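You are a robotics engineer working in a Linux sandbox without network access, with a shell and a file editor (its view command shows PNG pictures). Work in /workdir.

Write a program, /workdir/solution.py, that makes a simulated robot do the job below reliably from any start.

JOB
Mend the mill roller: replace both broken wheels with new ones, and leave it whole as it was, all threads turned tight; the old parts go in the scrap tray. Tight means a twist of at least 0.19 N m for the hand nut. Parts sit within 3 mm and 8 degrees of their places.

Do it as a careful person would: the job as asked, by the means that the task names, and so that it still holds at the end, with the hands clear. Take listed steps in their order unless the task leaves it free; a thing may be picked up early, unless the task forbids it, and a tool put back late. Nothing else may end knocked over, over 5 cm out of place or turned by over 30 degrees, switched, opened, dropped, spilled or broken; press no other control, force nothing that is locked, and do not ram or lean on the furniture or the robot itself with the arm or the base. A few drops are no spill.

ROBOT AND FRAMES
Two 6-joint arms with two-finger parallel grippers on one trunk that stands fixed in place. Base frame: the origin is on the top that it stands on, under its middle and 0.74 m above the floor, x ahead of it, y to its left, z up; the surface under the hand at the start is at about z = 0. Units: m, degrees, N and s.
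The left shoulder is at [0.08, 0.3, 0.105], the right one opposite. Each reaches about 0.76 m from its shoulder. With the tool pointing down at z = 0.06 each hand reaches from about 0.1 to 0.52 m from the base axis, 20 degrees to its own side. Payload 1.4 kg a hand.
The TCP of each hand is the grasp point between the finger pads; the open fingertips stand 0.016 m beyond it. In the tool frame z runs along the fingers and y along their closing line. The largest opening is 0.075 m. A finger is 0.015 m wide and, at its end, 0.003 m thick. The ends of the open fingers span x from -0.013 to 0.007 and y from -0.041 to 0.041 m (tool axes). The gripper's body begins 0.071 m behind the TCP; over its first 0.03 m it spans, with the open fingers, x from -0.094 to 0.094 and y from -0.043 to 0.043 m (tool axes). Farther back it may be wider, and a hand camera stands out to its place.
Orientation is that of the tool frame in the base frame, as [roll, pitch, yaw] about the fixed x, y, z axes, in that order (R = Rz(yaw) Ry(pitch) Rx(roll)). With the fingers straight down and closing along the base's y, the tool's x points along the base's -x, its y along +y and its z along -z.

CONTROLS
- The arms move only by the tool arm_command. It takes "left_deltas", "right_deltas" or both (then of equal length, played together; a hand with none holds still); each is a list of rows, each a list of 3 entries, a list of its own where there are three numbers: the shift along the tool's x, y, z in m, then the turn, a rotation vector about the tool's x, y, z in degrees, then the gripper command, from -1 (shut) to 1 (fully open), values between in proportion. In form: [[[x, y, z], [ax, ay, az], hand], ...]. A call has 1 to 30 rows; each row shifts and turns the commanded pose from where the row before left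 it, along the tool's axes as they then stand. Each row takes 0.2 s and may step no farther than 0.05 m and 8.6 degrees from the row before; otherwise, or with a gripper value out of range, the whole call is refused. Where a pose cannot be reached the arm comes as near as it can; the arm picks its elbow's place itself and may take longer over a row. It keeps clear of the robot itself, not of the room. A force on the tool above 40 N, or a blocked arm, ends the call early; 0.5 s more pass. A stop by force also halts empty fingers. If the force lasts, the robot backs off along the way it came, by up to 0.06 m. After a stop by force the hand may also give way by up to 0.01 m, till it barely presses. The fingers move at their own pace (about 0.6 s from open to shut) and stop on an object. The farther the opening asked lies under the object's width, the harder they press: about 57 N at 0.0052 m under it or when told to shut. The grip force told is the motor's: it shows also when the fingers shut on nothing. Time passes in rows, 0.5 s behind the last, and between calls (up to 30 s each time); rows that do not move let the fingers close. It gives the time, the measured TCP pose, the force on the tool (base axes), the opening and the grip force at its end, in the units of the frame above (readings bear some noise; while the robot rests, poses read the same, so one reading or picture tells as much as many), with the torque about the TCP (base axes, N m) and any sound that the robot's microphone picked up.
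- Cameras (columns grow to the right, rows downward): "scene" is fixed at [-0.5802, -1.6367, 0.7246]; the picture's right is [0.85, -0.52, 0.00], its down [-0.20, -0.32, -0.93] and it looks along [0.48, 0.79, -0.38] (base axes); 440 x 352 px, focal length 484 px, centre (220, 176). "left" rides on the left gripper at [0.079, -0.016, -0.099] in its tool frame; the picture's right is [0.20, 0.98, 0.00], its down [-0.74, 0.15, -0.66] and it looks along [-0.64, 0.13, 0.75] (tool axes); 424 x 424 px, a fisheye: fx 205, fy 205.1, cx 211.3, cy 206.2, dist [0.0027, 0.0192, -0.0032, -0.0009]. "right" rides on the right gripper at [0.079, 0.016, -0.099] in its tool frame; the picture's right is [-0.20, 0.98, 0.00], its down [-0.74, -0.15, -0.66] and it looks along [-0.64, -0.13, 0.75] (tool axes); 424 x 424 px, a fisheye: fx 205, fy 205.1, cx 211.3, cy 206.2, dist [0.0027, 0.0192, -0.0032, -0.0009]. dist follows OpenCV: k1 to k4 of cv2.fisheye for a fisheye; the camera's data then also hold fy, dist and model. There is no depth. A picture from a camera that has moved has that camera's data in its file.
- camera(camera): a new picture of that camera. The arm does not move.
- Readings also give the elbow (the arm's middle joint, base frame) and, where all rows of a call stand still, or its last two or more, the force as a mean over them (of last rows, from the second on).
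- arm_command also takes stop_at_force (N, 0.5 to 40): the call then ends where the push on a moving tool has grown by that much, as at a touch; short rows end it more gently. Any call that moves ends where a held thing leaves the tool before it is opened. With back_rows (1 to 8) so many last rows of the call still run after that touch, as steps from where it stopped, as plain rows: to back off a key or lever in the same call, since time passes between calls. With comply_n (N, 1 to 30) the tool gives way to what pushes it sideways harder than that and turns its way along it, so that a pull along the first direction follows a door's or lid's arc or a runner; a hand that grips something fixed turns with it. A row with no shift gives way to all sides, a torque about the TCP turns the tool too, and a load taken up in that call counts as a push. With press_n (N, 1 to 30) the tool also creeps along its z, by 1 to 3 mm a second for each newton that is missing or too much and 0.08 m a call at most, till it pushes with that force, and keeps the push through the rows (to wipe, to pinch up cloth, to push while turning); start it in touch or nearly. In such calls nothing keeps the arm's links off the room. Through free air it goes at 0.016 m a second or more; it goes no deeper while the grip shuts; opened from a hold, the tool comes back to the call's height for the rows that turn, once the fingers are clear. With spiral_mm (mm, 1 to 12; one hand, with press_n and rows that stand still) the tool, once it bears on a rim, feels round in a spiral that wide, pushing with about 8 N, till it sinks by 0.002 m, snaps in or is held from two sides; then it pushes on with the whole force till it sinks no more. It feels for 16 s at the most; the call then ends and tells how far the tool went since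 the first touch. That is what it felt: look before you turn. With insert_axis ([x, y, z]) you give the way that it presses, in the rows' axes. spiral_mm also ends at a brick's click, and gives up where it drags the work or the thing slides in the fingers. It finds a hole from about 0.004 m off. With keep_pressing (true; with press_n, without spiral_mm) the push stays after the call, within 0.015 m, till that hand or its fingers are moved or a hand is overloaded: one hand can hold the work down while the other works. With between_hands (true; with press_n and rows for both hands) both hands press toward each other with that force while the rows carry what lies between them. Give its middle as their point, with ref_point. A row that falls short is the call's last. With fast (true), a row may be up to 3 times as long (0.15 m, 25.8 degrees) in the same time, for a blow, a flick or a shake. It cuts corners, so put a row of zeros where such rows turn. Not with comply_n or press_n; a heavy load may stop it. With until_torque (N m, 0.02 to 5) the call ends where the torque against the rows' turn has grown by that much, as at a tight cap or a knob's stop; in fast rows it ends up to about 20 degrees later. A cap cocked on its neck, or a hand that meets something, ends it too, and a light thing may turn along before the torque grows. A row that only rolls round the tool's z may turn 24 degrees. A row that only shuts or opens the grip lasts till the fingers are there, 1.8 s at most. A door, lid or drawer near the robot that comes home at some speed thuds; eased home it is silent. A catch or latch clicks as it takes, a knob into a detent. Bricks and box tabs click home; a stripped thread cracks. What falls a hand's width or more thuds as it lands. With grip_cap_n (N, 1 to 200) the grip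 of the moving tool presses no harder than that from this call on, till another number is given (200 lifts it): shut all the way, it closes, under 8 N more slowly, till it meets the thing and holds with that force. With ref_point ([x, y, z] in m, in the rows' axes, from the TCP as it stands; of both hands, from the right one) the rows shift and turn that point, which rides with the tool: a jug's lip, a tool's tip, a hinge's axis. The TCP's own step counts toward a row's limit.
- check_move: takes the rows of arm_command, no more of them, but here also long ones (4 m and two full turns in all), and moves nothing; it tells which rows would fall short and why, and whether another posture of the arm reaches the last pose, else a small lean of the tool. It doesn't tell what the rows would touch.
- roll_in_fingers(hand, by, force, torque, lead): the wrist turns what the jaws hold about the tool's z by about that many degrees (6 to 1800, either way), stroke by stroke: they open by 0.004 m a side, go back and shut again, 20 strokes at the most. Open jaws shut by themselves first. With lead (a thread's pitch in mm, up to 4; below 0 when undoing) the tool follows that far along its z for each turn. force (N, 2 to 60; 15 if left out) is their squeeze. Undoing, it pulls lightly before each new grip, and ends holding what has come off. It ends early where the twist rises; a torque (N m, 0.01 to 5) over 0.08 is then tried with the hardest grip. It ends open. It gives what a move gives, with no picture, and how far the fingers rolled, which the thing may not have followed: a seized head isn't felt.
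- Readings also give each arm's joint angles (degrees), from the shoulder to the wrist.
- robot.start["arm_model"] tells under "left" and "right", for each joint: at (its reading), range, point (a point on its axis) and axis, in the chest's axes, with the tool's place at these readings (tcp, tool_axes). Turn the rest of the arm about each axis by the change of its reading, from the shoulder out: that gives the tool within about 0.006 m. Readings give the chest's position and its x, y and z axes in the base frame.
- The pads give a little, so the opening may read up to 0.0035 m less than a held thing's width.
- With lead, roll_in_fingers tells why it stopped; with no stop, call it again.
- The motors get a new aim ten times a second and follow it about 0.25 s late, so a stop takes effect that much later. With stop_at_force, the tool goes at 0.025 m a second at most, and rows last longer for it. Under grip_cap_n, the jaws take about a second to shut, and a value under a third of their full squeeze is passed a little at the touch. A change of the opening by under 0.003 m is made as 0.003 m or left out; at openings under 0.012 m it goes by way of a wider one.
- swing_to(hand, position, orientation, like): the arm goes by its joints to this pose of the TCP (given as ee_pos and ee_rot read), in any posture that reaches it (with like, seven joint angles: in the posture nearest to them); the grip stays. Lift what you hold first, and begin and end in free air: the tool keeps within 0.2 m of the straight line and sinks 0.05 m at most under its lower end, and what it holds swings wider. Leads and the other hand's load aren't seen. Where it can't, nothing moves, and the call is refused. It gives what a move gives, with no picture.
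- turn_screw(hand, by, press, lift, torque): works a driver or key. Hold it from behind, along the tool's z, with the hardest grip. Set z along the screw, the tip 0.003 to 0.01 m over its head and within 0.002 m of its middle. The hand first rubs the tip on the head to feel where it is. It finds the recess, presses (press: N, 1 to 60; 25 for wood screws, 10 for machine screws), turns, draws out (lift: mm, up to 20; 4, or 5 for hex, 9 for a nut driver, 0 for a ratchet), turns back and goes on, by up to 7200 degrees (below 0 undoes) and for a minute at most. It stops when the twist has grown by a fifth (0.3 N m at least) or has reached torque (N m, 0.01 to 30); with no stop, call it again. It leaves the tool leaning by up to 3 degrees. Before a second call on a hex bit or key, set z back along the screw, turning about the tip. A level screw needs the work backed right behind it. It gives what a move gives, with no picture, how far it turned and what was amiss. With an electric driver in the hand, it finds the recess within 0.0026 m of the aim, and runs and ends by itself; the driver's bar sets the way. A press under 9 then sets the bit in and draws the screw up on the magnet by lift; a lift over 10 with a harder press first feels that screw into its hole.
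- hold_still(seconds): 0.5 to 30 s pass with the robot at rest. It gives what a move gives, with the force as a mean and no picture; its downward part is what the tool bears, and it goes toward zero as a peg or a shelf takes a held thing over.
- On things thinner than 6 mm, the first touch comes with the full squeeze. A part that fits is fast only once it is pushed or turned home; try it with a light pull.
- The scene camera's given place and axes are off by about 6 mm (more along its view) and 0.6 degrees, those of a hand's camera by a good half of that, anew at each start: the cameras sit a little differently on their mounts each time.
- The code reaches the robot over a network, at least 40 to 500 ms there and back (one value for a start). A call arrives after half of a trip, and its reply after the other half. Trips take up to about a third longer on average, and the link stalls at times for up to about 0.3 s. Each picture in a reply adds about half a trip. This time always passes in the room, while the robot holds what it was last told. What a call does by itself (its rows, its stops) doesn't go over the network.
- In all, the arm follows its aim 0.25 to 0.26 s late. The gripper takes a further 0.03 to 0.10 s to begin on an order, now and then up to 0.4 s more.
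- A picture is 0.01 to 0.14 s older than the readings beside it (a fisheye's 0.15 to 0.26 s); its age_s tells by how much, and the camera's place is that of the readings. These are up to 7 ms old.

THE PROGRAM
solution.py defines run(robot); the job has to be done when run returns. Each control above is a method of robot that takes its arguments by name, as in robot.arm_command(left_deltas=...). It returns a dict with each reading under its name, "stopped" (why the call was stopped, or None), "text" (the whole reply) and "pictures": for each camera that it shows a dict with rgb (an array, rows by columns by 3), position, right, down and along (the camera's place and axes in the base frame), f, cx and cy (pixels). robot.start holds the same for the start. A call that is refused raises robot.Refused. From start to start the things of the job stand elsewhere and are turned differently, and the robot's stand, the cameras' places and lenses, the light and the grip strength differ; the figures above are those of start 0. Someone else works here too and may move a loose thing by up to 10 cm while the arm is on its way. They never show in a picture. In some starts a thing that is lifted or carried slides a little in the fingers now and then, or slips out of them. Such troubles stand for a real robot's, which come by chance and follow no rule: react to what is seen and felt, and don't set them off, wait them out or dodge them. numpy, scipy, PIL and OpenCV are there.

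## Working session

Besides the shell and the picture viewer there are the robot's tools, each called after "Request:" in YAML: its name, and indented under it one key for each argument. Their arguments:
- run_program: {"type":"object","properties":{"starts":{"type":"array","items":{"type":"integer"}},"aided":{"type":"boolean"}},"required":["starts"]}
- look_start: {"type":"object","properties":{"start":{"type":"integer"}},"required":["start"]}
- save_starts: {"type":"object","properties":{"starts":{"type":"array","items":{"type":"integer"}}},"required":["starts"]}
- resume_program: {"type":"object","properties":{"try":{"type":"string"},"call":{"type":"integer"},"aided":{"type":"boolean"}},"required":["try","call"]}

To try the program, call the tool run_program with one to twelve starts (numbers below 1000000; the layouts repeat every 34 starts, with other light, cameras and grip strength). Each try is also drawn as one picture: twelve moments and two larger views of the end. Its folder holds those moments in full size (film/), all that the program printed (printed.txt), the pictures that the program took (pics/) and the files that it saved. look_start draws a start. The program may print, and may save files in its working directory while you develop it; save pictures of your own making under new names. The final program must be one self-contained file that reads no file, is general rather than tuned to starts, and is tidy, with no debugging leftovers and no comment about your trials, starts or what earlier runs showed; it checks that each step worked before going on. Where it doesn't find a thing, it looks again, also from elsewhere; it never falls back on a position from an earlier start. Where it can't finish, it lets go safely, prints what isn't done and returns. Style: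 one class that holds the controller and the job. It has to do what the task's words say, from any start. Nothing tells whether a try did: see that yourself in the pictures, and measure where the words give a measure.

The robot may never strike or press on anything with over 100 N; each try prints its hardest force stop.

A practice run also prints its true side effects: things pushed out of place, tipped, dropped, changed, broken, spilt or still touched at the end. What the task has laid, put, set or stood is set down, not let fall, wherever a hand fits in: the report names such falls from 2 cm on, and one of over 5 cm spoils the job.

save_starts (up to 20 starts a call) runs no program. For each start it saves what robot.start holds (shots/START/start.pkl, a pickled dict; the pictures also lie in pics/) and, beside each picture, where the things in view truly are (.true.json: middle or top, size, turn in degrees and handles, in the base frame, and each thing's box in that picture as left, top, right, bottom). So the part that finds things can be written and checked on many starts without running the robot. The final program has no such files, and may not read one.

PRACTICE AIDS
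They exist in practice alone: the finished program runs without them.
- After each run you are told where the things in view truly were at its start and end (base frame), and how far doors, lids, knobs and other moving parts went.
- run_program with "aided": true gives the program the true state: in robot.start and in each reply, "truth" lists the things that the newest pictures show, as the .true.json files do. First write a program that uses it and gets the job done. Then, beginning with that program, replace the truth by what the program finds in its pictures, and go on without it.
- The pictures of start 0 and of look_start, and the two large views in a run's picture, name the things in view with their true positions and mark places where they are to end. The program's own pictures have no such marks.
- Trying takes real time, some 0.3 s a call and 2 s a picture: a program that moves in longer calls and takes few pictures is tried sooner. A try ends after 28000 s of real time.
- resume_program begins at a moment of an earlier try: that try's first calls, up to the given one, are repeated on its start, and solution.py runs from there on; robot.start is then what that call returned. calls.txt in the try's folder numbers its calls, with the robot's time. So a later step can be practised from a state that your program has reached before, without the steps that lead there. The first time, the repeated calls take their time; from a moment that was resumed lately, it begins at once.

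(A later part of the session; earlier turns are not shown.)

```bash
cd /workdir && cat src/f_seeing.py && cat src/g_job.py
```

```text
    # ------------------------------------------------------------ seeing

    def look(self):
        picture = self.robot.camera(camera=self.hand)["pictures"][self.hand]
        q = joint_angles(self.hand, compose(camera_pose(picture), invert(self.arm.mount)))
        view = SimpleNamespace(hand=self.hand, q=q, mount=self.arm.mount, gap=float(self.read("finger_gap")),
                               rgb=np.asarray(picture["rgb"], np.uint8), dist=np.array(picture["dist"]),
                               centre=np.array([picture["cx"], picture["cy"]]),
                               focal=np.array([picture["f"], picture["fy"]]))
        view.camera, view.usable = true_camera(view, self.arm.error), open_mask(view, self.arm.error)
        return view

    def look_from(self, pose):
        self.move(pose, rest=2)
        return self.look()

    def note(self, view):
        hiders = [(self.roller[0], 0.034, 0, ROLLER_TOP), (np.zeros(2), 0.055, 0, 0.11), (np.array([-0.03, 0]), 0.05, 0, 0.3),
                  *((FOOT[hand], 0.055, 0, 0.16 if hand == self.hand else 0.3) for hand in HANDS)]
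        if self.held:
            foot = compose(self.tool(), self.held.hold)[0]
            hiders.append((foot, self.held.kind.radius + 0.004, foot[2] - 0.003, foot[2] + self.held.kind.height + 0.003))
        note_view(self.chart, view, self.wood, hiders)
        update_distances(self.chart, self.covered(self.flat_blocks()))
        return view

    def covered(self, blocks):
        return block_distances(self.chart.cells.reshape(-1, 3), blocks).reshape(self.chart.seen.shape) < 0

    def raise_arms(self):
        """Straight up first and with shut fingers: a hand may start close beside something tall."""
        for self.hand in HANDS:
            position = self.tool()[0]
            direction, radius = azimuth(self.hand, position), np.linalg.norm((position - FOOT[self.hand])[:2])
            self.fingers(0.015)
            self.move(*(self.perch(direction, radius, height, least_lean=0) for height in (0.18, 0.24, 0.3)), rest=1)
            self.move(self.perch(direction, 0.18, 0.3))
            self.fingers(FULL_GAP)

    def stow(self):
        self.move(self.perch(azimuth(self.hand, self.tool()[0]), 0.2, 0.32), self.perch(-45 * INWARD[self.hand], 0.28, 0.32))

    def find_roller(self):
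        """Looks round with both hands for the hand nut, and calibrates the nearer arm above it."""
        for direction, radius, height in ((30, 0.17, 0.245), (65, 0.14, 0.245), (0, 0.14, 0.245), (100, 0.18, 0.245),
                                          (45, 0.28, 0.26), (-45, 0.2, 0.3)):
            for hand in HANDS[::-1]:
                self.hand = hand
                view = self.look_from(self.perch(direction * INWARD[hand], radius, height))
                for place, _ in seated_nuts(view, self.arm.error):
                    working, self.hand = sorted(HANDS, key=lambda side: np.linalg.norm(place - FOOT[side]))
                    if np.linalg.norm((place - FOOT[working])[:2]) < 0.42:
                        self.stow()
                        self.hand = working
                        if self.calibrate(place):
                            return
        raise RuntimeError("the roller was not found")

    def calibrate(self, place):
        direction, radius = azimuth(self.hand, place), np.linalg.norm((place - FOOT[self.hand])[:2])
        self.move(self.perch(direction, max(radius, 0.14), 0.245))
        views = [self.look_from(self.perch(direction + aside, max(radius + farther, 0.125), height, roll, lean))
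                 for aside, farther, height, roll, lean in (
                     (0, 0, 0.225, 0, 17), (0, 0, 0.225, 45, 19), (0, 0, 0.225, 70, 22), (0, 0.03, 0.225, 0, 15),
                     (0, 0, 0.225, -45, 19), (0, 0, 0.225, -70, 22), (-25, -0.06, 0.225, 0, 27),
                     (0, -0.05, 0.25, 0, 35), (25, -0.06, 0.225, 0, 27))]
        found = calibration([views[index] for index in (0, 1, 4, 3, 2, 5, 6, 7, 8)])
        if found is None:
            return False
        self.arm.error, self.roller, nut = found
        self.parts = [SimpleNamespace(kind=kind, seat=seat, pose=nut if kind is HAND_NUT else levelled(self.roller, seat))
                      for kind, seat in PILE]
        self.wood, self.chart = wood_colour(views, self.arm.error), new_chart(FOOT[self.hand])
        for view in views:
            view.camera, view.usable = true_camera(view, self.arm.error), open_mask(view, self.arm.error)
            self.note(view)
        return True

    def survey(self, radius=0.16, offset=0):
        """Looks over all of the table within reach, except where there is no room for the hand."""
        directions = [INWARD[self.hand] * (angle + offset) for angle in (-65, -30, 5, 40, 75, 110)]
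        present = azimuth(self.hand, self.tool()[0])
        if abs(directions[0] - present) > abs(directions[-1] - present):
            directions.reverse()
        for direction in directions:
            pose = self.perch(direction, radius, 0.235)
            if self.risk(pose, self.blocks()) < 8:
                self.travel(pose)
                self.note(self.look())
                self.tray = tray_pose(self.chart) or self.tray

    def sightings(self, part):
        """Places in the chart that look like this part and that no other part accounts for."""
        others = [other.pose[0] for other in self.parts
                  if other is not part and other is not self.held and other.kind is part.kind and other.pose is not None]
        return [place for place in patches(self.chart, part.kind, self.covered(self.flat_blocks()))
                if all(np.linalg.norm((place - other)[:2]) > 0.035 for other in others)]

    def find(self, part):
        """Finds roughly where a loose part lies, looking round again from other places if need be."""
        for radius, offset in ((0.16, 0), (0.24, 15), (0.13, -15), (None, None)):
            places = self.sightings(part)
            if places:
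                part.pose, part.exact = level_pose(places[0]), False
                return
            if radius:
                self.survey(radius, offset)
        raise RuntimeError(f"a {part.kind.name} was not found")

    def examine(self, view, kind, pose, span, swing, spread=(3, 3, 3, 1, 1, 3)):
        """The exact pose of a part that lies within span and swing of this pose, or None."""
        shifts = grid(around(span, 1.2 * MM), around(span, 1.2 * MM), [0])
        pose = search_pose(view, view.camera, kind.outline, pose, shifts, around(swing, 3), view.usable)
        fit = fit_pose(view, view.camera, kind.outline, pose, spread, view.usable)
        self.last_fit = fit
        return fit.pose if fit.share > 0.5 and fit.good > 20 else None

    # ------------------------------------------------------------ taking and putting

    def opening(self, kind):
        return min(kind.width + 0.019, FULL_GAP)

    def grasps(self, part, blocks, lift):
        """The strain of each way (heading, lean) to hold a part where it lies, the easiest first."""
        direction, kind = azimuth(self.hand, part.pose[0]), part.kind
        step = 36 if kind is HAND_NUT else 6
        first = direction + wrap(yaw_of(part.pose) - direction, step)
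        ways = itertools.product(first + around(108, step), LEANS)
        return sorted((self.strain(grasp(kind, part.pose, heading, lean), blocks, self.opening(kind), lift)
                       + ((lean - 15) / 8) ** 2, heading, lean) for heading, lean in ways)

    def mountings(self, part, hold):
        """The strain of each tool pose that seats a part which is held like this, the easiest first."""
        blocks, gap = self.blocks([self.roller, part]), self.opening(part.kind)
        tools = [compose(level_pose(self.roller[0], yaw_of(self.roller) + quarter, part.seat), invert(hold))
                 for quarter in range(0, 360, 15 if part.kind is HAND_NUT else 90)]
        return sorted(((self.strain(tool, blocks, gap, HOVER - part.seat), tool) for tool in tools), key=lambda pair: pair[0])

    def best_grasp(self, part, to_mount):
        """The heading and lean that suit both the part's place and, if it can be, the roller."""
        mounted = self.is_mounted(part)
        blocks = self.blocks([part, self.roller] if mounted else [part])
        best = (math.inf,)
        for strain, heading, lean in self.grasps(part, blocks, HOVER - part.seat if mounted else 0.05):
            if strain >= best[0]:
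                break
            if to_mount:
                hold = compose(invert(grasp(part.kind, part.pose, heading, lean)), part.pose)
                strain += min(self.mountings(part, hold)[0][0], REGRASP)
            best = min(best, (strain, heading, lean))
        if best[0] >= 1000:
            raise RuntimeError(f"a {part.kind.name} can't be reached")
        return best[1:]

    def seize(self, part, pose):
        """Goes down to this grasp from just above it, and shuts the fingers on the part."""
        self.move(pose, stride=0.012, rest=1)
        self.settle(pose)
        gap = self.fingers(0, GRIP_FORCE)
        if abs(gap - part.kind.width) > 0.004:
            self.fingers(self.opening(part.kind))
            self.rise(0.04 if not self.is_mounted(part) else HOVER - part.seat, stride=0.015)
            raise InterruptedError(f"the fingers missed the {part.kind.name}")
        self.take(part)

    def take(self, part):
        """Notes how a part sits in the shut fingers, which have drawn it to their middle."""
        position, axes = compose(invert(self.tool()), part.pose)
        self.held, part.hold = part, (position * [1, 0, 1], axes)

    def take_off(self, part):
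        """Draws the topmost part off the shaft."""
        pose = grasp(part.kind, part.pose, *self.best_grasp(part, False))
        above = shifted(pose, (HOVER - part.seat) * UP)
        self.fingers(self.opening(part.kind))
        self.travel(above, rest=1)
        self.settle(above, MM)
        self.seize(part, pose)
        self.move(above, stride=0.012, rest=1)

    def approach(self, part, to_mount):
        """Comes to hover close over a loose part and returns the grasp, aimed by the last picture."""
        kind = part.kind
        self.fingers(self.opening(kind))
        for height in (0.07, 0.03):
            way = self.best_grasp(part, to_mount and part.exact)
            self.travel(shifted(grasp(kind, part.pose, *way), height * UP))
            view = self.note(self.look())
            pose = self.examine(view, kind, part.pose, 0.006, 6) if part.exact else None
            if pose is None and height > 0.05:
                places = [place for place in self.sightings(part) if np.linalg.norm(place - part.pose[0]) < 0.04]
                pose = self.examine(view, kind, level_pose((places or part.pose)[0]), 0.01, kind.period / 2)
            if pose is None:
                part.pose = None
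                raise InterruptedError(f"the {kind.name} is not where it was")
            part.pose, part.exact = levelled(pose), True
        return grasp(kind, part.pose, *way)

    def pick(self, part, to_mount):
        if part.pose is None:
            self.find(part)
        self.seize(part, self.approach(part, to_mount))
        self.rise(0.05, stride=0.015)

    def let_go(self, height):
        """Opens the fingers round a part that stands at this height, and returns its pose."""
        part, self.held = self.held, None
        part.pose, part.exact = levelled(compose(self.tool(), part.hold), height), True
        self.fingers(float(self.read("finger_gap")) + 0.014)

    def easiest_tool(self, place, spare=()):
        """The strain and tool pose of the easiest way to stand the held part at this place."""
        part, blocks = self.held, self.blocks(spare)
        usual = azimuth(self.hand, place) - heading_of(compose(level_pose(place), invert(part.hold)))
        tools = [compose((place, about_z(usual + roll)), invert(part.hold)) for roll in around(90, 15)]
        return min(((self.strain(tool, blocks, self.opening(part.kind), 0.06), tool) for tool in tools),
                   key=lambda pair: pair[0])

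    def set_down(self, tool, floor):
        self.move(shifted(tool, 0.009 * UP), stride=0.015, rest=1)
        self.settle(shifted(tool, 0.009 * UP), 2 * MM, 1)
        self.press(4)
        self.let_go(floor)
        self.rise(0.05)

    def is_free(self, place):
        others = [part.pose[0] for part in self.parts if part.pose is not None and part is not self.held]
        return (chart_value(self.chart, self.chart.bare, place) > self.held.kind.radius + 0.018
                and all(np.linalg.norm((place - other)[:2]) > 0.085 for other in others))

    def park(self):
        """Stands the held part on a bare piece of the table."""
        for _ in range(6):
            home = azimuth(self.hand, self.roller[0])
            places = sorted((((radius - 0.27) / 0.06) ** 2 + ((direction - home) / 50) ** 2, direction, radius)
                            for direction, radius in grid(around(130, 5), np.arange(0.18, 0.46, 0.02)))
            best = (math.inf,)
            for cost, direction, radius in places:
                place = FOOT[self.hand] + about_z(direction) @ [radius, 0, 0]
                if cost < best[0] and self.is_free(place):
                    strain, tool = self.easiest_tool(place)
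                    crowding = max(0, 1 - chart_value(self.chart, self.chart.bare, place) / 0.07) * 4
                    best = min(best, (cost + 2 * strain + crowding, place, tool), key=lambda option: option[0])
            if best[0] >= 1000:
                self.survey(0.2, 15)
                continue
            _, place, tool = best
            self.travel(shifted(tool, 0.07 * UP))
            self.note(self.look())
            if self.is_free(place):
                return self.set_down(tool, 0.0)
        raise RuntimeError("there is no room on the table")

    def scrap(self):
        """Lays the held wheel in the empty half of the tray."""
        for radius, offset in ((0.16, 0), (0.24, 15), (0.13, -15), (0.2, 0)):
            if self.tray is not None:
                halves = [self.tray[0] + side * 0.035 * self.tray[1][:, 0] + TRAY_FLOOR * UP for side in (-1, 1)]
                options = [(*self.easiest_tool(place, [self.tray]), place) for place in halves if self.is_tray_floor(place)]
                if options:
                    _, tool, place = min(options, key=lambda option: option[0])
                    self.travel(shifted(tool, 0.09 * UP))
                    self.note(self.look())
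                    if self.is_tray_floor(place):
                        return self.set_down(tool, TRAY_FLOOR)
            self.survey(radius, offset)
        raise RuntimeError("no room in the scrap tray was found")

    def is_tray_floor(self, place):
        points = place + np.concatenate([ring(radius, 16)[0] for radius in (0.012, 0.02, 0.03)])
        return is_red(chart_value(self.chart, self.chart.tint, points)).mean() > 0.8

    def hover_over_shaft(self, part):
        """Holds the part true over the shaft, by its picture; False if it has to be taken anew."""
        for _ in range(3):
            strain, seated = self.mountings(part, part.hold)[0]
            if strain >= REGRASP:
                return False
            above = shifted(seated, (HOVER - part.seat) * UP)
            self.travel(above, rest=2)
            expected = compose(self.tool(), part.hold)
            pose = self.examine(self.look(), part.kind, expected, 0.004, 6, (2, 2, 1.5, 1, 1, 3))
            if pose is None:
                return True
            distance, angle = apart(pose, expected)
            if distance < 0.003 and angle < 5:
                return True
            part.hold = compose(invert(self.tool()), pose)
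        return False

    def height_of(self, part):
        return compose(self.tool(), part.hold)[0][2]

    def slide_on(self, part):
        """Slides the held part down the shaft to its seat; False if it has to be taken anew."""
        for twist in (0, 3, -3):
            if not self.hover_over_shaft(part):
                return False
            seated = swung(self.mountings(part, part.hold)[0][1], self.roller[0], twist)
            self.settle(shifted(seated, (HOVER - 0.006 - part.seat) * UP), 0.8 * MM)
            over_square = shifted(seated, (SHAFT_TOP + 0.004 - part.seat) * UP)
            self.move(over_square, stride=0.008, rest=1)
            self.settle(over_square, tries=2)
            self.press(6, rows=10)
            if self.height_of(part) > SHAFT_TOP - 0.005:
                self.press(8, rows=4, spiral_mm=3)
            if self.height_of(part) < SHAFT_TOP - 0.005:
                if self.height_of(part) > part.seat + 0.008:
                    self.move(shifted(seated, 0.005 * UP), stride=0.01, rest=1)
                self.press(6)
                if abs(self.height_of(part) - part.seat) < 0.003:
                    self.let_go(part.seat)
                    part.pose = levelled(self.roller, part.seat)
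                    self.rise(HOVER - part.seat, stride=0.02)
                    return True
            self.rise(HOVER - self.height_of(part), stride=0.012)
        return False

    # ------------------------------------------------------------ the hand nut

    def free_swing(self, tool, rise):
        """The widest range of headings through which this tool pose can be swung round the shaft."""
        blocks = self.blocks([self.roller])
        headings = azimuth(self.hand, self.roller[0]) + around(85, 2.5)
        poses = [swung(tool, self.roller[0], heading - heading_of(tool)) for heading in headings]
        free = [max(self.risk(shifted(pose, lift * UP), blocks, NUT_OPENING) for lift in (0, rise)) < 4 for pose in poses]
        return max((headings[run][[0, -1]] for run in ndimage.find_objects(ndimage.label(free)[0])),
                   key=np.ptp, default=headings[[0, 0]])

    def nut_range(self):
        """The lean and the headings between which the hand can best turn the nut."""
        options = []
        for lean in LEANS:
            swings = [self.free_swing(grasp(HAND_NUT, level_pose(self.roller[0], 0, NUT_SEAT), heading, lean), 0.011)
                      for heading in (0, 36)]
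            low, high = max(swing[0] for swing in swings), min(swing[1] for swing in swings)
            options.append((high - low - 2 * abs(lean - 15), lean, low, high))
        _, lean, low, high = max(options)
        if high - low < 45:
            raise RuntimeError("there is no room to turn the hand nut")
        return lean, low, high

    def nut_grasp(self, nut, lean, near):
        """The grasp whose heading is nearest to this one; the nut is held along a lobe or against one."""
        return grasp(HAND_NUT, nut.pose, near + wrap(yaw_of(nut.pose) - near, 36), lean)

    def swing(self, angle, lead=0.0):
        """The poses of the tool on its way round the shaft, along a thread of this lead."""
        return [shifted(swung(self.tool(), self.roller[0], part), part / 360 * lead * UP)
                for part in np.linspace(0, angle, 2 + int(abs(angle) / 7.2))[1:]]

    def grip_nut(self, nut, lean, near):
        """Swings the open fingers round the nut to this heading or so, and shuts them on it."""
        aim = self.nut_grasp(nut, lean, near)
        self.move(*self.swing(wrap(heading_of(aim) - heading_of(self.tool())))[:-1], aim, rest=2)
        pose = self.examine(self.look(), HAND_NUT, nut.pose, 0.0024, 18, (1, 1, 1.5, 0.5, 0.5, 5))
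        if pose is not None:
            nut.pose = level_pose(self.roller[0], yaw_of(pose), np.clip(pose[0][2], NUT_SEAT, STUD_TOP))
        self.settle(self.nut_grasp(nut, lean, heading_of(aim)), 1.2 * MM, 2)
        if abs(self.fingers(0, NUT_FORCE) - HAND_NUT.width) > 0.005:
            raise InterruptedError("the fingers missed the hand nut")

    def turn_nut(self, nut, angle, rest=0, **options):
        """Turns the gripped nut along its thread; tells why it was stopped, if so."""
        start = self.tool()
        stopped = self.send(self.steps(self.swing(angle, PITCH)) + [STILL] * rest, **options)
        turned = angle + wrap(heading_of(self.tool()) - heading_of(start) - angle)
        nut.pose = level_pose(self.roller[0], yaw_of(nut.pose) + turned, nut.pose[0][2] + turned / 360 * PITCH)
        return stopped

    def turn_left(self, heading):
        """The turn from the tool's heading to this one."""
        return wrap(heading - heading_of(self.tool()))

    def nut_is_free(self):
        """Pulls lightly at the gripped nut; if the thread holds, the hand comes back."""
        start, pulled = self.tool()[0][2], 0.0
        for pull in (0.005, 0.004):
            if self.send(self.steps([shifted(self.tool(), pull * UP)]) + [STILL] * 2):
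                return False
            pulled += pull
            if self.tool()[0][2] - start < 0.45 * pulled and self.read("force")[2] < -8:
                break
        else:
            if self.tool()[0][2] - start > 0.6 * pulled:
                return True
        self.rise(-pulled)
        return False

    def reach_nut(self, nut, lean):
        """Brings the open fingers down round the nut from above."""
        pose = self.nut_grasp(nut, lean, azimuth(self.hand, self.roller[0]))
        self.fingers(NUT_OPENING)
        if np.linalg.norm((self.tool()[0] - pose[0])[:2]) < 0.02:
            self.move(shifted(self.tool(), max(0.0, (pose[0] - self.tool()[0])[2] + 0.035) * UP))
        self.travel(shifted(pose, 0.035 * UP))
        self.settle(shifted(pose, 0.035 * UP), MM)
        self.move(pose, stride=0.012)

    def unscrew(self, nut):
        lean, low, high = self.nut_range()
        self.reach_nut(nut, lean)
        for _ in range(90):
            self.grip_nut(nut, lean, low + 18)
            self.turn_nut(nut, self.turn_left(high), rest=1)
            pose = compose(invert(self.tool()), nut.pose)
            if nut.pose[0][2] > NUT_SEAT + 0.005 and self.nut_is_free():
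                nut.pose = compose(self.tool(), pose)
                self.take(nut)
                return self.rise(0.012)
            self.fingers(NUT_OPENING)
        raise RuntimeError("the hand nut does not come off")

    def start_thread(self, nut):
        """Sets the held nut on the stud and turns it until the thread holds it."""
        for _ in range(3):
            if not self.hover_over_shaft(nut):
                return False
            level = compose(level_pose(self.roller[0], 0, STUD_TOP), invert(nut.hold))
            low, high = self.free_swing(level, 0.008)
            if high - low < 60:
                return False
            ready = shifted(swung(level, self.roller[0], high - heading_of(level)), 0.004 * UP)
            self.move(shifted(ready, 0.004 * UP), rest=1)
            self.settle(ready)
            self.press(4)
            nut.pose = level_pose(self.roller[0], yaw_of(compose(self.tool(), nut.hold)), STUD_TOP)
            while self.turn_left(low) < -15:
                self.turn_nut(nut, max(-40, self.turn_left(low)))
                self.press(4, rows=3)
            if not self.nut_is_free():
                self.held = None
                return True
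            self.move(shifted(self.tool(), 0.002 * UP))
        return False

    def tighten(self, nut):
        """Runs the nut down its thread and turns it on until it takes well over the twist asked for."""
        lean, low, high = self.nut_range()
        self.reach_nut(nut, lean)
        running = [0.1]
        for _ in range(90):
            self.grip_nut(nut, lean, high - 18)
            if not self.turn_nut(nut, self.turn_left(low), rest=1, until_torque=0.2):
                running.append(self.read("ft_torque")[2])
            elif nut.pose[0][2] < NUT_SEAT + 0.003:
                self.fingers(0)
                while self.turn_left(low) < -3:
                    self.turn_nut(nut, -3, rest=2)
                    if self.read("ft_torque")[2] > max(np.median(running), 0.1) + TIGHT:
                        self.fingers(NUT_OPENING)
                        return self.rise(0.04)
            self.fingers(NUT_OPENING)
        raise RuntimeError("the hand nut does not get tight")

    # ------------------------------------------------------------ the job

    def persist(self, step, part):
        """Tries a step until it tells that it is done."""
        for _ in range(8):
            try:
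                if step(part):
                    return
            except InterruptedError as trouble:
                print(f"Trying again: {trouble}")
        raise RuntimeError(f"the {part.kind.name} could not be handled")

    def remove(self, part):
        if self.is_mounted(part):
            (self.unscrew if part.kind is HAND_NUT else self.take_off)(part)
        elif not self.held:
            self.pick(part, False)
        (self.scrap if part.kind is OLD_WHEEL else self.park)()
        return True

    def mount(self, part):
        if not self.is_mounted(part):
            if not self.held:
                self.pick(part, True)
            if not (self.start_thread if part.kind is HAND_NUT else self.slide_on)(part):
                self.park()
                return False
        if part.kind is HAND_NUT:
            self.tighten(part)
        return True

    def mend(self):
        self.raise_arms()
        self.find_roller()
        self.survey()
        pile = list(self.parts)
        rebuilt = [SimpleNamespace(kind=NEW_WHEEL, seat=part.seat, pose=None) if part.kind is OLD_WHEEL else part
                   for part in reversed(pile)]
        for part in rebuilt:
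            if part.kind is NEW_WHEEL:
                self.parts.append(part)
                self.find(part)
        for part in pile:
            self.persist(self.remove, part)
        for part in rebuilt:
            self.persist(self.mount, part)
        self.travel(self.perch(azimuth(self.hand, self.roller[0]), 0.18, 0.28))
```

```bash
cd /workdir && cat dev/harness.py dev/z.py dev/z1.py dev/tr.sh dev/lg.py dev/st.py dev/s3.py dev/lib.py; cat dev/s7.py; ls runs dev; python3 summ.py
```

```text
# ---- dev harness
import pickle, os, time
np.set_printoptions(precision=2, suppress=True, linewidth=170)


class Logged:
    def __init__(s, robot, n=0):
        s.r, s.start, s.Refused, s.n, s.log = robot, robot.start, robot.Refused, n, [dict(robot.start)]

    def __getattr__(s, name):
        def f(**k):
            r = getattr(s.r, name)(**k)
            s.n += 1
            d = dict(r); d['call'] = (name, k); d['n'] = s.n
            s.log.append(d)
            return r
        return f


def things(d):
    T = d['truth']
    return T['things'] if isinstance(T, dict) else T


def checkpoint(job, name):
    d = {k: v for k, v in job.__dict__.items() if k != 'robot'}
    pickle.dump((job.robot.n, d), open(f'ck_{name}.pkl', 'wb'))
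    print('ck', name, job.robot.n)


def restore(robot, path):
    n, d = pickle.load(open(path, 'rb'))
    job = RollerRepair.__new__(RollerRepair)
    job.__dict__.update(d)
    job.robot = Logged(robot, n)
    job.robot.log[0] = dict(job.readings)
    return job


def dump(job, **extra):
    pickle.dump(job.robot.log, open('log.pkl', 'wb'))
    pickle.dump(extra, open('extra.pkl', 'wb'))
    checkpoint(job, 'end')


def tell(job, tag=''):
    p, R = job.tool()
    print(tag, 'p', p / MM, 'F', job.read('force'), 'T', job.read('ft_torque'), 'gap %.1f' % (job.read('finger_gap') / MM),
          'g', job.read('grasp_force'), job.readings['stopped'] or '', job.readings.get('sound', '') or '')
import traceback, functools
def instrument():
    C=RollerRepair
    def wrap_(name,after):
        f=getattr(C,name)
        @functools.wraps(f)
        def g(self,*a,**k):
            r=f(self,*a,**k); after(self,r,*a,**k); return r
        setattr(C,name,g)
    def T(s): return '%4d %4.0fs'%(s.robot.n,s.readings.get('time_s',0))
    def P(p): return '(%.1f %.1f %.1f|%.1f t%.1f)'%(*(p[0]/MM),yaw_of(p),tilt_of(p)) if p is not None else None
    def log(*a): print(*a,file=LOG,flush=True)
    def ex(s,r,view,kind,pose,span,swing,*a):
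        f=s.last_fit; log(T(s),'examine#%d'%len(EX),kind.name,'exp',P(pose),'got',P(f.pose),'share %.2f good %d'%(f.share,f.good),{k:round(float(v),2) for k,v in f.shares.items()},'' if r is not None else 'REJECT')
        v=SimpleNamespace(**vars(view)); EX.append((v,kind.name,pose,span,swing,f.pose))
    wrap_('examine',ex)
    wrap_('calibrate',lambda s,r,*a:log(T(s),'calibrate',r,s.hand,P(s.roller),s.arm.error.round(1)))
    wrap_('survey',lambda s,r,*a:log(T(s),'survey tray',P(s.tray)))
    wrap_('find',lambda s,r,p:log(T(s),'find',p.kind.name,P(p.pose)))
    wrap_('best_grasp',lambda s,r,p,m:log(T(s),'grasp',p.kind.name,'roll %.0f lean %d'%(wrap(r[0]-azimuth(s.hand,p.pose[0])),r[1])))
    wrap_('nut_range',lambda s,r:log(T(s),'nut range',r[0],np.array(r[1:])-azimuth(s.hand,s.roller[0])))
    wrap_('seize',lambda s,r,p,g:log(T(s),'seize gap %.1f'%(s.read('finger_gap')/MM),'off',(s.tool()[0]-g[0])/MM))
    wrap_('press',lambda s,r,*a,**k:log(T(s),'press',a,k,P(compose(s.tool(),s.held.hold)) if s.held else '',s.read('force')))
    wrap_('turn_nut',lambda s,r,n,a,**k:log(T(s),'turn %.0f'%a,P(n.pose),'T %.2f'%s.read('ft_torque')[2],s.read('force'),(r or '')[28:60]))
    wrap_('nut_is_free',lambda s,r:r and log(T(s),'nut free'))
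    f0=C.send
    def send(s,*a,**k):
        r=f0(s,*a,**k)
        if r and 'torque' not in r: log(T(s),'STOP',r[:110],P(s.tool()))
        snd=[l[:100] for l in s.readings['text'].split('\n') if any(w in l for w in('sound','heard','thud','click','crack'))]
        if snd: log(T(s),snd)
        return r
    C.send=send
    for n in ('remove','mount'):
        def mk(n):
            f=getattr(C,n)
            def g(s,p):
                i=[q is p for q in s.parts].index(True); log(T(s),'==',n,p.kind.name,i); save(s,'%s%d_%d'%(n,i,s.robot.n))
                try: return f(s,p)
                except InterruptedError as e: log(T(s),'TROUBLE',e); raise
            setattr(C,n,g)
        mk(n)
KINDS={k.name:k for k in (NEW_WHEEL,OLD_WHEEL,RING,DRIVE_GEAR,HAND_NUT)}
def save(s,name):
    import copy
    d={k:v for k,v in s.__dict__.items() if k not in('robot','last_fit','readings')}
    ps=[SimpleNamespace(**{**vars(p),'kind':p.kind.name}) for p in s.parts]
    d['held']=[p is s.held for p in s.parts].index(True) if s.held else None; d['parts']=ps
    if s.chart is not None: d['chart']=SimpleNamespace(**{k:(v.astype(np.float32) if v.dtype==float else v) for k,v in vars(s.chart).items()})
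    import gzip
    pickle.dump((s.robot.n,d),gzip.open(f'ck_{name}.pkz','wb',1))
def revive(robot,path):
    import gzip
    n,d=pickle.load(gzip.open(path,'rb')); job=RollerRepair.__new__(RollerRepair); job.__dict__.update(d)
    for p in job.parts: p.kind=KINDS[p.kind]
    job.held=None if d['held'] is None else job.parts[d['held']]
    job.robot=Logged(robot,n); job.readings=robot.start
    return job
def finish(job):
    save(job,'end'); pickle.dump(EX,open('ex.pkl','wb'))
    pickle.dump([{k:v for k,v in d.items() if k not in('pictures',)} for d in job.robot.log],open('log.pkl','wb'))
EX=[]; LOG=open('trace.txt','w')
instrument()
def run(robot):
    job=RollerRepair(Logged(robot))
    try: job.mend(); print('done')
    except Exception: print(traceback.format_exc()[-600:])
    finally: finish(job)
#!/bin/bash
# compact trace: run start [width]
cut -c1-${3:-170} /workdir/runs/$1_start$2/trace.txt | grep -v " turn \| grasp " | awk '!(/examine.*hand nut exp/ && /1[45][0-9]\.[0-9]\|/ && !/REJECT/)'
import pickle,sys,numpy as np
run,st,a,b=sys.argv[1],sys.argv[2],int(sys.argv[3]),int(sys.argv[4])
L=pickle.load(open(f'/workdir/runs/{run}_start{st}/log.pkl','rb'))
np.set_printoptions(precision=1,suppress=True,linewidth=200)
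for d in L[1:]:
    if not a<=d['n']<=b: continue
    name,k=d['call']
    if name!='arm_command': print(d['n'],name); continue
    h='left' if 'left_deltas' in k else 'right'; R=k[h+'_deltas']
    print(d['n'],'%.1f'%d['time_s'],len(R),'rows d',np.sum([r[0] for r in R],0)*1e3,'p',np.array(d[h+'_ee_pos'])*1e3,'F',np.array(d[h+'_force']),'Tz %.2f'%d[h+'_ft_torque'][2],'gap %.1f g %.0f'%(d[h+'_finger_gap']*1e3,d[h+'_grasp_force']),*[f'{x}={y}' for x,y in k.items() if 'deltas' not in x and 'axis' not in x],(d['stopped'] or '')[28:70])
import re,sys,glob,numpy as np
np.set_printoptions(precision=1,suppress=True,linewidth=200)
for d in sorted(glob.glob(f'/workdir/runs/{sys.argv[1]}_*')):
    T=open(d+'/trace.txt').read().split('\n')
    c=[l for l in T if 'calibrate True' in l]
    if not c: continue
    R=np.array(re.search(r'\((\S+) (\S+) ',c[0]).groups(),float)
    N=np.array([re.search(r'got \((\S+) (\S+) (\S+)\|',l).groups() for l in T if re.search(r'hand nut exp \(\S+ \S+ 1[45]\d\.',l) and 'REJ' not in l],float)
    if not len(N): continue
    print(d[-11:],'roller',R,'nut fits - roller',(N[:,:2]-R).mean(0),'sd',N[:,:2].std(0),'z0 %.1f'%N[0,2])
    out=[];last=None
    for l in T:
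        if '== mount' in l: last=l.split('mount ')[1]
        m=re.search(r'press \((\d),\) (\{.*\}) \((\S+) (\S+) (\S+)\|(\S+)',l)
        if m and last and float(m[5])>50: out.append('%s:%s%s z%s'%(last[:3],'S' if 'spiral' in m[2] else '',np.array([m[3],m[4]],float)-R,m[5]))
    print('   ',' '.join(out[:22]))
from exv import *
def held_wheel(eye):
    points, tangents = toothed(WHEEL.tooth, 8, [2, 2, 1, 3, 3])
    near = ((eye - points)[:, :2] * points[:, :2]).sum(1) > 0
    top = points + WHEEL.disc * UP
    clear = ~behind(eye, top, WHEEL.hub + MM, 0, WHEEL.height)
    hub, along = ring(WHEEL.hub, 36)
    return joined(edges(top, tangents, ANY_CHANGE, clear, "top"), edges(points, tangents, ANY_CHANGE, near & facing(eye, points, tangents), "foot"),
                  edges(hub + WHEEL.height * UP, along, ANY_CHANGE, ~facing(eye,hub,along), tag="hub"), bore_outline(WHEEL.height, ANY_CHANGE))
def anyc(o):
    def f(eye):
        m=o(eye); m.contrast=0*m.contrast; return m
    return f
OUT={'new wheel':held_wheel,'spacer':anyc(spacer_outline),'gear':anyc(gear_outline),'hand nut':nut_outline}
def held_fit(v,tool,o,pose,span=0.007,swing=15):
    shifts=grid(around(span,1.2*MM),[0],around(span,1.2*MM))@tool[1].T@pose[1]
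    p=search_pose(v,v.camera,o,pose,shifts,around(swing,3),v.usable)
    hold=compose(invert(tool),p)
    place=lambda x: compose(nudged(tool,x),hold)
    f=fit_edges([(v,lambda x:compose(invert(place(x)),v.camera),o,v.usable)],np.zeros(6),[2,.5,2,.5,3,3],(3,2,2))
    f.pose=place(f.x); return f
D=[]
for f in sorted(glob.glob('/workdir/runs/02[12]*/ex.pkl')+glob.glob('/workdir/runs/019*/ex.pkl')):
    for i,e in enumerate(pickle.load(open(f,'rb'))):
        if e[2][0][2]>0.165: D.append((f.split('/')[3]+'/%d'%i,e))
if __name__=='__main__':
  ims=[]
  for name,(v,k,pose,*_) in D:
    if k=='hand nut': continue
    C=ckz(name.split('/')[0]+'/..'*0) if 0 else SimpleNamespace(**pickle.load(__import__('gzip').open('/workdir/runs/'+name.split('/')[0]+'/ck_end.pkz'))[1])
    tool=true_tool(v.hand,v.q,C.arms[v.hand].error)
    f=held_fit(v,tool,OUT[k],pose); d=compose(invert(tool),f.pose)[0]-compose(invert(tool),pose)[0]
    bad=[held_fit(v,tool,OUT[k],(pose[0]+tool[1]@np.array(s),pose[1]@about_z(a)),0.003,6).share for s,a in (((0.012,0,0),0),((0,0,-0.012),0),((0,0,0),25),((0.006,0,0.012),0))]
    print('%-16s %-9s'%(name,k),(d/MM).round(1),'dz %.1f yaw %.1f tilt %.1f share %.2f n %d'%((f.pose[0]-pose[0])[2]/MM,yaw_of(f.pose)-yaw_of(pose),tilt_of(f.pose),f.share,f.good),{a:round(float(b),2) for a,b in sorted(f.shares.items())},np.round(bad,2))
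    ims.append(overlay(v,compose(invert(f.pose),v.camera),f.matches[0],3,52))
  sheet(ims,5,'/workdir/pics/ex.png')
import glob,pickle,sys
for _f in sorted(glob.glob('/workdir/src/[abcd]*_*.py')): exec(open(_f).read())
from mont import load,shots,montage
np.set_printoptions(precision=4,suppress=True,linewidth=170)
def rp(d,h): return np.array(d[h+'_ee_pos']),Rotation.from_euler('xyz',d[h+'_ee_rot'],degrees=True).as_matrix()
def cp(p): return np.array(p['position']),Rotation.from_matrix(np.stack([p['right'],p['down'],p['along']],1)).as_matrix()
def mkview(log,d,h,p):
    mount=compose(invert(rp(log[0],h)),cp(log[0]['pictures'][h]))
    v=SimpleNamespace(rgb=np.asarray(p['rgb'],np.float32),dist=np.array(p['dist']),centre=np.array([p['cx'],p['cy']]),focal=np.array([p['f'],p['fy']]),hand=h,gap=d[h+'_finger_gap'],mount=mount,d=d)
    v.q=joint_angles(h,compose(cp(p),invert(mount)))
    yy,xx=np.mgrid[:424,:424]; v.lens=(np.hypot(xx-211.5,yy-211.5)<222)&(xx>3)&(yy>3)&(xx<420)&(yy<420)
    return v
def camera(v,e): return compose(true_tool(v.hand,v.q,e),nudged(v.mount,np.r_[v.mount[1].T@e[11:14],e[14:17]]))
def truth(d):
    T=d['truth']; return T['things'] if isinstance(T,dict) else T
def gam(im,g=0.6): return (255*(np.clip(im,0,255)/255.)**g).astype(np.uint8)
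def overlay(v,cam,m,scale=4,half=60,g=0.7,centre=None):
    uv=pixels(v,cam,m.points); c=(uv.mean(0) if centre is None else np.array(centre)).astype(int); x0,y0=np.clip(c-half,0,424-2*half)
    im=cv2.resize(gam(v.rgb[y0:y0+2*half,x0:x0+2*half],g),None,fx=scale,fy=scale,interpolation=cv2.INTER_CUBIC)
    e=misfit(v,cam,m) if hasattr(m,'uv') else np.zeros(len(uv)); W=m.weights if hasattr(m,'uv') else np.ones(len(uv))
    for p,a,w in zip(uv,e,W):
        q=(p-[x0,y0]+.5)*scale-.5; cv2.circle(im,tuple(np.rint(q).astype(int).tolist()),1,(255,255,0) if w==0 else (0,255,255) if abs(a)<.7 else (255,0,0),-1)
    return im
def virt(v,cam,target,half,n=400,up=(0,0,1),g=0.7):
    z=np.array(target)-cam[0]; z/=np.linalg.norm(z); x=np.cross(z,up); x/=np.linalg.norm(x); y=np.cross(z,x)
    a=(np.arange(n)-n/2+0.5)*2*half/n
    uv=pixels(v,cam,np.array(target)+a[None,:,None]*x+a[:,None,None]*y).astype(np.float32)
    return gam(cv2.remap(v.rgb,uv[...,0],uv[...,1],cv2.INTER_CUBIC),g)
def ortho(v,cam,c,half,n=400,g=0.7):
    a=(np.arange(n)-n/2+0.5)*2*half/n
    uv=pixels(v,cam,np.array(c)+a[None,:,None]*[1,0,0]+a[:,None,None]*[0,-1,0]).astype(np.float32)
    return gam(cv2.remap(v.rgb,uv[...,0],uv[...,1],cv2.INTER_CUBIC),g)
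_y,_x=np.mgrid[:424,:424]; LENS=(np.hypot(_x-211.5,_y-211.5)<222)&(_x>3)&(_y>3)&(_x<420)&(_y<420)
def ck(run,name='end'): return SimpleNamespace(**pickle.load(open(glob.glob(f'/workdir/runs/{run}*/ck_{name}.pkl')[0],'rb'))[1])
def extra(run): return pickle.load(open(glob.glob(f'/workdir/runs/{run}*/extra.pkl')[0],'rb'))
def shapefit(sights,x0,sp,reaches=(4,3,2,2)):
    """sights: (view, cam(x), outline(eye,x)); outline may change with x; keeps the sample count fixed by using index masks"""
    from scipy.optimize import least_squares
    x=np.array(x0,float); sp=np.array(sp,float)
    for re in reaches:
        M=[]
        for v,cam,o in sights:
            eye=cam(x)[0]; ol=o(eye,x); idx=np.arange(len(ol.points)); ol2=SimpleNamespace(**vars(ol)); ol2.tags=idx
            m=match_edges(v,cam(x),ol2,re,LENS); M.append((m,eye,len(idx)))
        def res(y):
            out=[]
            for (v,cam,o),(m,eye,n) in zip(sights,M):
                ol=o(eye,y); P=ol.points[m.tags] if len(ol.points)==n else m.points
                out.append(((pixels(v,cam(y),P)-m.uv)*m.normals).sum(1)*np.sqrt(m.weights))
            return np.r_[np.concatenate(out),0.3*(y-x0)/sp]
        r=least_squares(res,x,loss='cauchy',f_scale=0.2*re,x_scale=sp,diff_step=None); x=r.x
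    e=res(x)[:-len(x)]
    return x,np.median(np.abs(e)),(np.abs(e)<.5).mean(),[m for m,_,_ in M]
from lib import *
from scipy.optimize import least_squares
FREE,BND=pickle.load(open('selfc.pkl','rb'))
def prep(S):
    P=np.array([p[0] for p in S]); R=np.array([p[1] for p in S]); Q=np.array([joint_angles('right',p) for p in S])
    C=[arm_chain('right',q) for q in Q]; return P,R,np.array([c[0] for c in C]),np.array([c[1] for c in C]),Q
mid=[((a[0]+b[0])/2,a[1]) for _,a,b in BND]
B=prep(mid); F=prep([p for _,p in FREE]); pickle.dump((B,F),open('selfc2.pkl','wb'))
def sub(D,m): return [d[m] for d in D]
own=lambda D:(np.hypot(D[0][:,0],D[0][:,1])>0.17)&(D[4][:,2]>120)
Bo,Fo=sub(B,own(B)),sub(F,own(F)); print(len(Bo[0]),len(Fo[0]))
def marg(x,D,K):
    P,R,S,E,Q=D; sp=x[:4*K].reshape(K,4)*MM; X=P[:,None]+np.einsum('nij,kj->nki',R,sp[:,:3])
    u=(E-S)/0.264; t=np.clip(((X-S[:,None])*u[:,None]).sum(-1),0,0.264)
    d1=np.linalg.norm(X-S[:,None]-t[...,None]*u[:,None],axis=-1)-x[-1]*MM
    f=X-FOOT['right']; d2=np.hypot(np.hypot(f[...,0],f[...,1]),np.maximum(f[...,2]-x[-2]*MM,0))-x[-3]*MM
    d3=np.linalg.norm(X-S[:,None],axis=-1)-x[-4]*MM
    return (np.minimum(np.minimum(d1,d2),d3)-sp[:,3]).min(1)/MM
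rng=np.random.default_rng(0)
for K in (2,3,4):
  best=None
  for tr in range(8):
    x0=np.r_[79,16,-99,25,np.concatenate([np.r_[rng.uniform(-60,30),rng.uniform(-50,50),rng.uniform(-150,-40),35] for _ in range(K-1)]),45,45,70,35]
    r=least_squares(lambda x:np.r_[marg(x,Bo,K),0.5*np.minimum(marg(x,Fo,K),0),0.02*(x-x0)],x0,loss='soft_l1',f_scale=2,max_nfev=60)
    if best is None or r.cost<best.cost: best=r
  x=best.x; m=marg(x,Bo,K); print(K,round(best.cost),x[:-4].reshape(K,4).round().tolist(),x[-4:].round(),'bnd pct',np.percentile(m,[0,5,50,95,100]).round(1),'free min',np.percentile(marg(x,Fo,K),[0,1]).round(1))
dev:
ba0.py
ba1.py
ba2.py
ba3.py
ba4.py
ba5.py
ba6.py
base.py
c1.py
c2.py
c3.py
c4.py
cal0.pkl
cal12.pkl
cal18.pkl
cal25.pkl
cal32.pkl
cal41.pkl
e1.py
e2.py
e3.py
edge.py
exv.py
feas.py
fing.py
fing2.py
harness.py
k1.py
k2.py
kin.py
lag.py
lg.py
lib.py
m1.py
mont.py
n1.py
n2.py
n3.py
n4.pkl
n4.py
n5.pkl
n5.py
p1.py
p2.py
p3.py
s1.py
s2.py
s3.py
s4.py
s5.py
s6.py
s7.py
s8.py
selfc.pkl
selfc2.pkl
selfx.pkl
sh.py
st.py
t1.py
tr.sh
vis.py
x1.py
x2.py
x3.py
x4.py
x5.py
x6.py
x7.py
y1.py
z.py
z1.py
z2.py
z3.py

runs:
002_start1
004_start0
005_start0
006_start1
006_start17
006_start6
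006_start9
007_start1
008_start1
009_start1
010_start1
011_start1
012_start1
013_start1
014_start1
015_start1
016_start1
018_start0
018_start12
018_start17
018_start18
018_start2
018_start25
018_start32
018_start41
019_start0
020_start0
021_start0
022_start1
022_start10
022_start13
022_start18
022_start2
022_start25
022_start27
022_start41
023_start0
0 R [0.3873, -0.2197] L [0.3075, 0.2974] stack [0.225, -0.2] -90.0 [0.088, 0.115] new [([0.328, -0.011], 100.0), ([0.242, -0.338], 6.0)] tray [([0.19, -0.5], -90.0)] leaf [([0.425, -0.56], -101.0)] hop [([0.5, 0.24], -82.0)] set()
1 R [0.3883, -0.2189] L [0.307, 0.2972] stack [0.225, -0.2] -90.0 [0.088, 0.115] new [([0.165, -0.046], 174.0), ([0.301, -0.008], 81.0)] tray [([0.19, -0.5], -90.0)] leaf [([0.406, -0.566], -86.0)] hop [([0.5, 0.24], -82.0)] set()
2 R [0.3982, -0.2974] L [0.3968, 0.2971] stack [0.194, 0.159] 45.0 [0.088, 0.115] new [([0.093, 0.054], -16.0), ([0.235, -0.048], 17.0)] tray [([0.431, 0.346], 45.0)] leaf [([0.248, 0.577], 30.0)] hop [] set()
3 R [0.3064, -0.2976] L [0.3061, 0.2978] stack [0.225, -0.2] -90.0 [0.088, 0.115] new [([0.104, -0.154], 36.0), ([0.174, -0.007], 112.0)] tray [([0.19, -0.5], -90.0)] leaf [([0.412, -0.419], -99.0)] hop [([0.5, 0.24], -82.0)] set()
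4 R [0.3991, -0.2971] L [0.3968, 0.2976] stack [0.225, -0.15] -90.0 [0.088, 0.115] new [([0.11, -0.088], -43.0), ([0.317, 0.017], -148.0)] tray [([0.19, -0.45], -90.0)] leaf [([0.499, -0.35], -97.0)] hop [([0.5, 0.29], -82.0)] set()
5 R [0.3995, -0.2968] L [0.3087, 0.2974] stack [0.225, -0.15] -90.0 [0.088, 0.115] new [([0.314, -0.021], 30.0), ([0.323, 0.073], 162.0)] tray [([0.19, -0.45], -90.0)] leaf [([0.514, -0.365], -90.0)] hop [([0.5, 0.29], -82.0)] set()
6 R [0.3895, -0.2189] L [0.3076, 0.2973] stack [0.225, -0.2] -90.0 [0.088, 0.115] new [([0.31, 0.032], 36.0), ([0.209, -0.031], 178.0)] tray [([0.19, -0.5], -90.0)] leaf [([0.451, -0.502], -111.0)] hop [([0.5, 0.24], -82.0)] set()
8 R [0.3876, -0.2195] L [0.3072, 0.2976] stack [0.225, -0.2] -90.0 [0.088, 0.115] new [([0.227, -0.082], -102.0), ([0.368, -0.108], -62.0)] tray [([0.19, -0.5], -90.0)] leaf [([0.479, -0.425], -107.0)] hop [([0.5, 0.24], -82.0)] set()
9 R [0.3894, -0.219] L [0.3071, 0.2974] stack [0.225, -0.2] -90.0 [0.088, 0.115] new [([0.118, -0.147], 56.0), ([0.184, 0.027], 29.0)] tray [([0.19, -0.5], -90.0)] leaf [([0.49, -0.498], -91.0)] hop [([0.5, 0.24], -82.0)] set()
10 R [0.3994, -0.2981] L [0.3077, 0.2975] stack [0.225, -0.15] -90.0 [0.088, 0.115] new [([0.118, -0.034], 76.0), ([0.199, 0.207], -132.0)] tray [([0.19, -0.45], -90.0)] leaf [([0.488, -0.463], -94.0)] hop [([0.5, 0.29], -82.0)] set()
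11 R [0.3895, -0.2191] L [0.3075, 0.2974] stack [0.225, -0.2] -90.0 [0.088, 0.115] new [([0.067, 0.118], -62.0), ([0.427, -0.098], -23.0)] tray [([0.19, -0.5], -90.0)] leaf [([0.435, -0.526], -111.0)] hop [([0.5, 0.24], -82.0)] set()
12 R [0.3974, -0.2974] L [0.3968, 0.2982] stack None None [] new [([0.407, 0.015], 116.0), ([0.263, 0.073], 9.0)] tray [([0.19, -0.45], -90.0)] leaf [([0.5, -0.28], -93.0)] hop [([0.5, 0.29], -82.0)] set()
13 R [0.3072, -0.2977] L [0.3068, 0.2979] stack [0.225, -0.15] -90.0 [0.088, 0.115] new [([0.218, -0.016], 90.0), ([0.275, 0.156], 74.0)] tray [([0.19, -0.45], -90.0)] leaf [([0.447, -0.473], -76.0)] hop [([0.5, 0.29], -82.0)] set()
14 R [0.3979, -0.2975] L [0.3986, 0.2971] stack [0.194, 0.159] 45.0 [0.088, 0.115] new [([0.185, 0.003], 86.0), ([0.101, 0.057], 89.0)] tray [([0.431, 0.346], 45.0)] leaf [([0.29, 0.573], 33.0)] hop [] set()
15 R [0.3885, -0.2191] L [0.307, 0.2973] stack [0.225, -0.2] -90.0 [0.088, 0.115] new [([0.173, -0.074], -34.0), ([0.326, 0.019], 35.0)] tray [([0.19, -0.5], -90.0)] leaf [([0.464, -0.431], -97.0)] hop [([0.5, 0.24], -82.0)] set()
16 R [0.3059, -0.2975] L [0.3074, 0.2976] stack [0.225, -0.2] -90.0 [0.088, 0.115] new [([0.154, -0.053], -32.0), ([0.123, -0.166], 18.0)] tray [([0.19, -0.5], -90.0)] leaf [([0.429, -0.423], -102.0)] hop [([0.5, 0.24], -82.0)] set()
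17 R [0.3985, -0.2972] L [0.3986, 0.2972] stack [0.194, 0.159] 45.0 [0.088, 0.115] new [([0.169, -0.071], -46.0), ([0.277, 0.035], 134.0)] tray [([0.431, 0.346], 45.0)] leaf [([0.247, 0.558], 29.0)] hop [] set()
18 R [0.3984, -0.2972] L [0.3068, 0.2971] stack [0.225, -0.2] -90.0 [0.088, 0.115] new [([0.134, -0.204], -57.0), ([0.27, -0.032], 5.0)] tray [([0.19, -0.5], -90.0)] leaf [([0.422, -0.556], -75.0)] hop [([0.5, 0.24], -82.0)] set()
19 R [0.3063, -0.2973] L [0.305, 0.297] stack [0.225, -0.2] -90.0 [0.088, 0.115] new [([0.312, -0.021], -42.0), ([0.176, 0.021], -148.0)] tray [([0.19, -0.5], -90.0)] leaf [([0.428, -0.457], -103.0)] hop [([0.5, 0.24], -82.0)] set()
20 R [0.3886, -0.2195] L [0.306, 0.2974] stack [0.225, -0.2] -90.0 [0.088] new [([0.371, 0.017], -169.0)] tray [([0.19, -0.5], -90.0)] leaf [([0.434, -0.521], -79.0)] hop [([0.5, 0.24], -82.0)] set()
21 R [0.3873, -0.2194] L [0.3072, 0.2973] stack [0.225, -0.2] -90.0 [0.088, 0.115] new [([0.382, -0.219], -63.0), ([0.239, 0.038], 154.0)] tray [([0.19, -0.5], -90.0)] leaf [([0.421, -0.571], -104.0)] hop [([0.5, 0.24], -82.0)] set()
22 R [0.3059, -0.2985] L [0.3074, 0.2971] stack [0.225, -0.2] -90.0 [0.088, 0.115] new [([0.321, -0.116], 5.0)] tray [([0.19, -0.5], -90.0)] leaf [([0.468, -0.483], -75.0)] hop [([0.5, 0.24], -82.0)] set()
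23 R [0.3894, -0.2195] L [0.3053, 0.297] stack [0.225, -0.2] -90.0 [0.088, 0.115] new [([0.134, 0.075], -143.0), ([0.292, -0.055], 37.0)] tray [([0.19, -0.5], -90.0)] leaf [([0.45, -0.42], -109.0)] hop [([0.5, 0.24], -82.0)] set()
24 R [0.3064, -0.2973] L [0.3077, 0.2973] stack [0.225, -0.15] -90.0 [0.088, 0.115] new [([0.242, 0.063], -17.0)] tray [([0.19, -0.45], -90.0)] leaf [([0.421, -0.439], -100.0)] hop [([0.5, 0.29], -82.0)] set()
25 R [0.3876, -0.2192] L [0.3071, 0.2971] stack [0.225, -0.2] -90.0 [0.088, 0.115] new [([0.186, -0.027], -81.0), ([0.266, 0.192], -172.0)] tray [([0.19, -0.5], -90.0)] leaf [([0.409, -0.495], -93.0)] hop [([0.5, 0.24], -82.0)] set()
26 R [0.3071, -0.2975] L [0.3063, 0.2969] stack [0.225, -0.2] -90.0 [0.088, 0.115] new [([0.152, 0.166], 4.0), ([0.111, -0.145], 100.0)] tray [([0.19, -0.5], -90.0)] leaf [([0.49, -0.318], -92.0)] hop [([0.5, 0.24], -82.0)] set()
27 R [0.3982, -0.2978] L [0.397, 0.2977] stack [0.225, -0.15] -90.0 [0.088, 0.115] new [([0.013, -0.12], 15.0), ([0.347, 0.052], -173.0)] tray [([0.19, -0.45], -90.0)] leaf [([0.506, -0.4], -85.0)] hop [([0.5, 0.29], -82.0)] set()
28 R [0.3073, -0.2974] L [0.3065, 0.2972] stack [0.225, -0.2] -90.0 [0.088, 0.115] new [([0.176, 0.016], -91.0), ([0.276, 0.044], 100.0)] tray [([0.19, -0.5], -90.0)] leaf [([0.429, -0.362], -81.0)] hop [([0.5, 0.24], -82.0)] set()
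29 R [0.3066, -0.2976] L [0.3073, 0.2978] stack [0.225, -0.2] -90.0 [0.088, 0.115] new [([0.146, 0.021], -130.0), ([0.407, -0.015], -122.0)] tray [([0.19, -0.5], -90.0)] leaf [([0.419, -0.384], -105.0)] hop [([0.5, 0.24], -82.0)] set()
30 R [0.3894, -0.2188] L [0.3083, 0.297] stack [0.225, -0.15] -90.0 [0.088, 0.115] new [([0.369, -0.048], 70.0), ([0.11, 0.112], 4.0)] tray [([0.19, -0.45], -90.0)] leaf [([0.428, -0.529], -83.0)] hop [([0.5, 0.29], -82.0)] set()
31 R [0.389, -0.2192] L [0.308, 0.2974] stack [0.225, -0.2] -90.0 [0.088, 0.115] new [([0.23, -0.049], 36.0), ([0.425, -0.025], 129.0)] tray [([0.19, -0.5], -90.0)] leaf [([0.426, -0.543], -95.0)] hop [([0.5, 0.24], -82.0)] set()
32 R [0.3884, -0.2192] L [0.3079, 0.2976] stack [0.225, -0.2] -90.0 [0.088, 0.115] new [([0.147, 0.189], -65.0), ([0.02, -0.107], 125.0)] tray [([0.19, -0.5], -90.0)] leaf [([0.478, -0.354], -103.0)] hop [([0.5, 0.24], -82.0)] set()
33 R [0.3063, -0.2971] L [0.3076, 0.2973] stack [0.225, -0.2] -90.0 [0.088, 0.115] new [([0.306, -0.077], 44.0), ([0.166, 0.012], 48.0)] tray [([0.19, -0.5], -90.0)] leaf [([0.446, -0.448], -89.0)] hop [([0.5, 0.24], -82.0)] set()
34 R [0.3875, -0.2198] L [0.3077, 0.2975] stack [0.225, -0.2] -90.0 [0.088, 0.115] new [([0.328, -0.011], 100.0), ([0.242, -0.338], 6.0)] tray [([0.19, -0.5], -90.0)] leaf [([0.425, -0.56], -101.0)] hop [([0.5, 0.24], -82.0)] set()
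41 R [0.399, -0.3] L [0.3994, 0.2972] stack [0.125, -0.2] -90.0 [0.088, 0.115] new [([0.174, 0.209], -49.0), ([0.069, -0.078], 1.0)] tray [([0.09, -0.5], -90.0)] leaf [([0.336, -0.543], -76.0)] hop [([0.398, 0.24], -82.0)] set()
```

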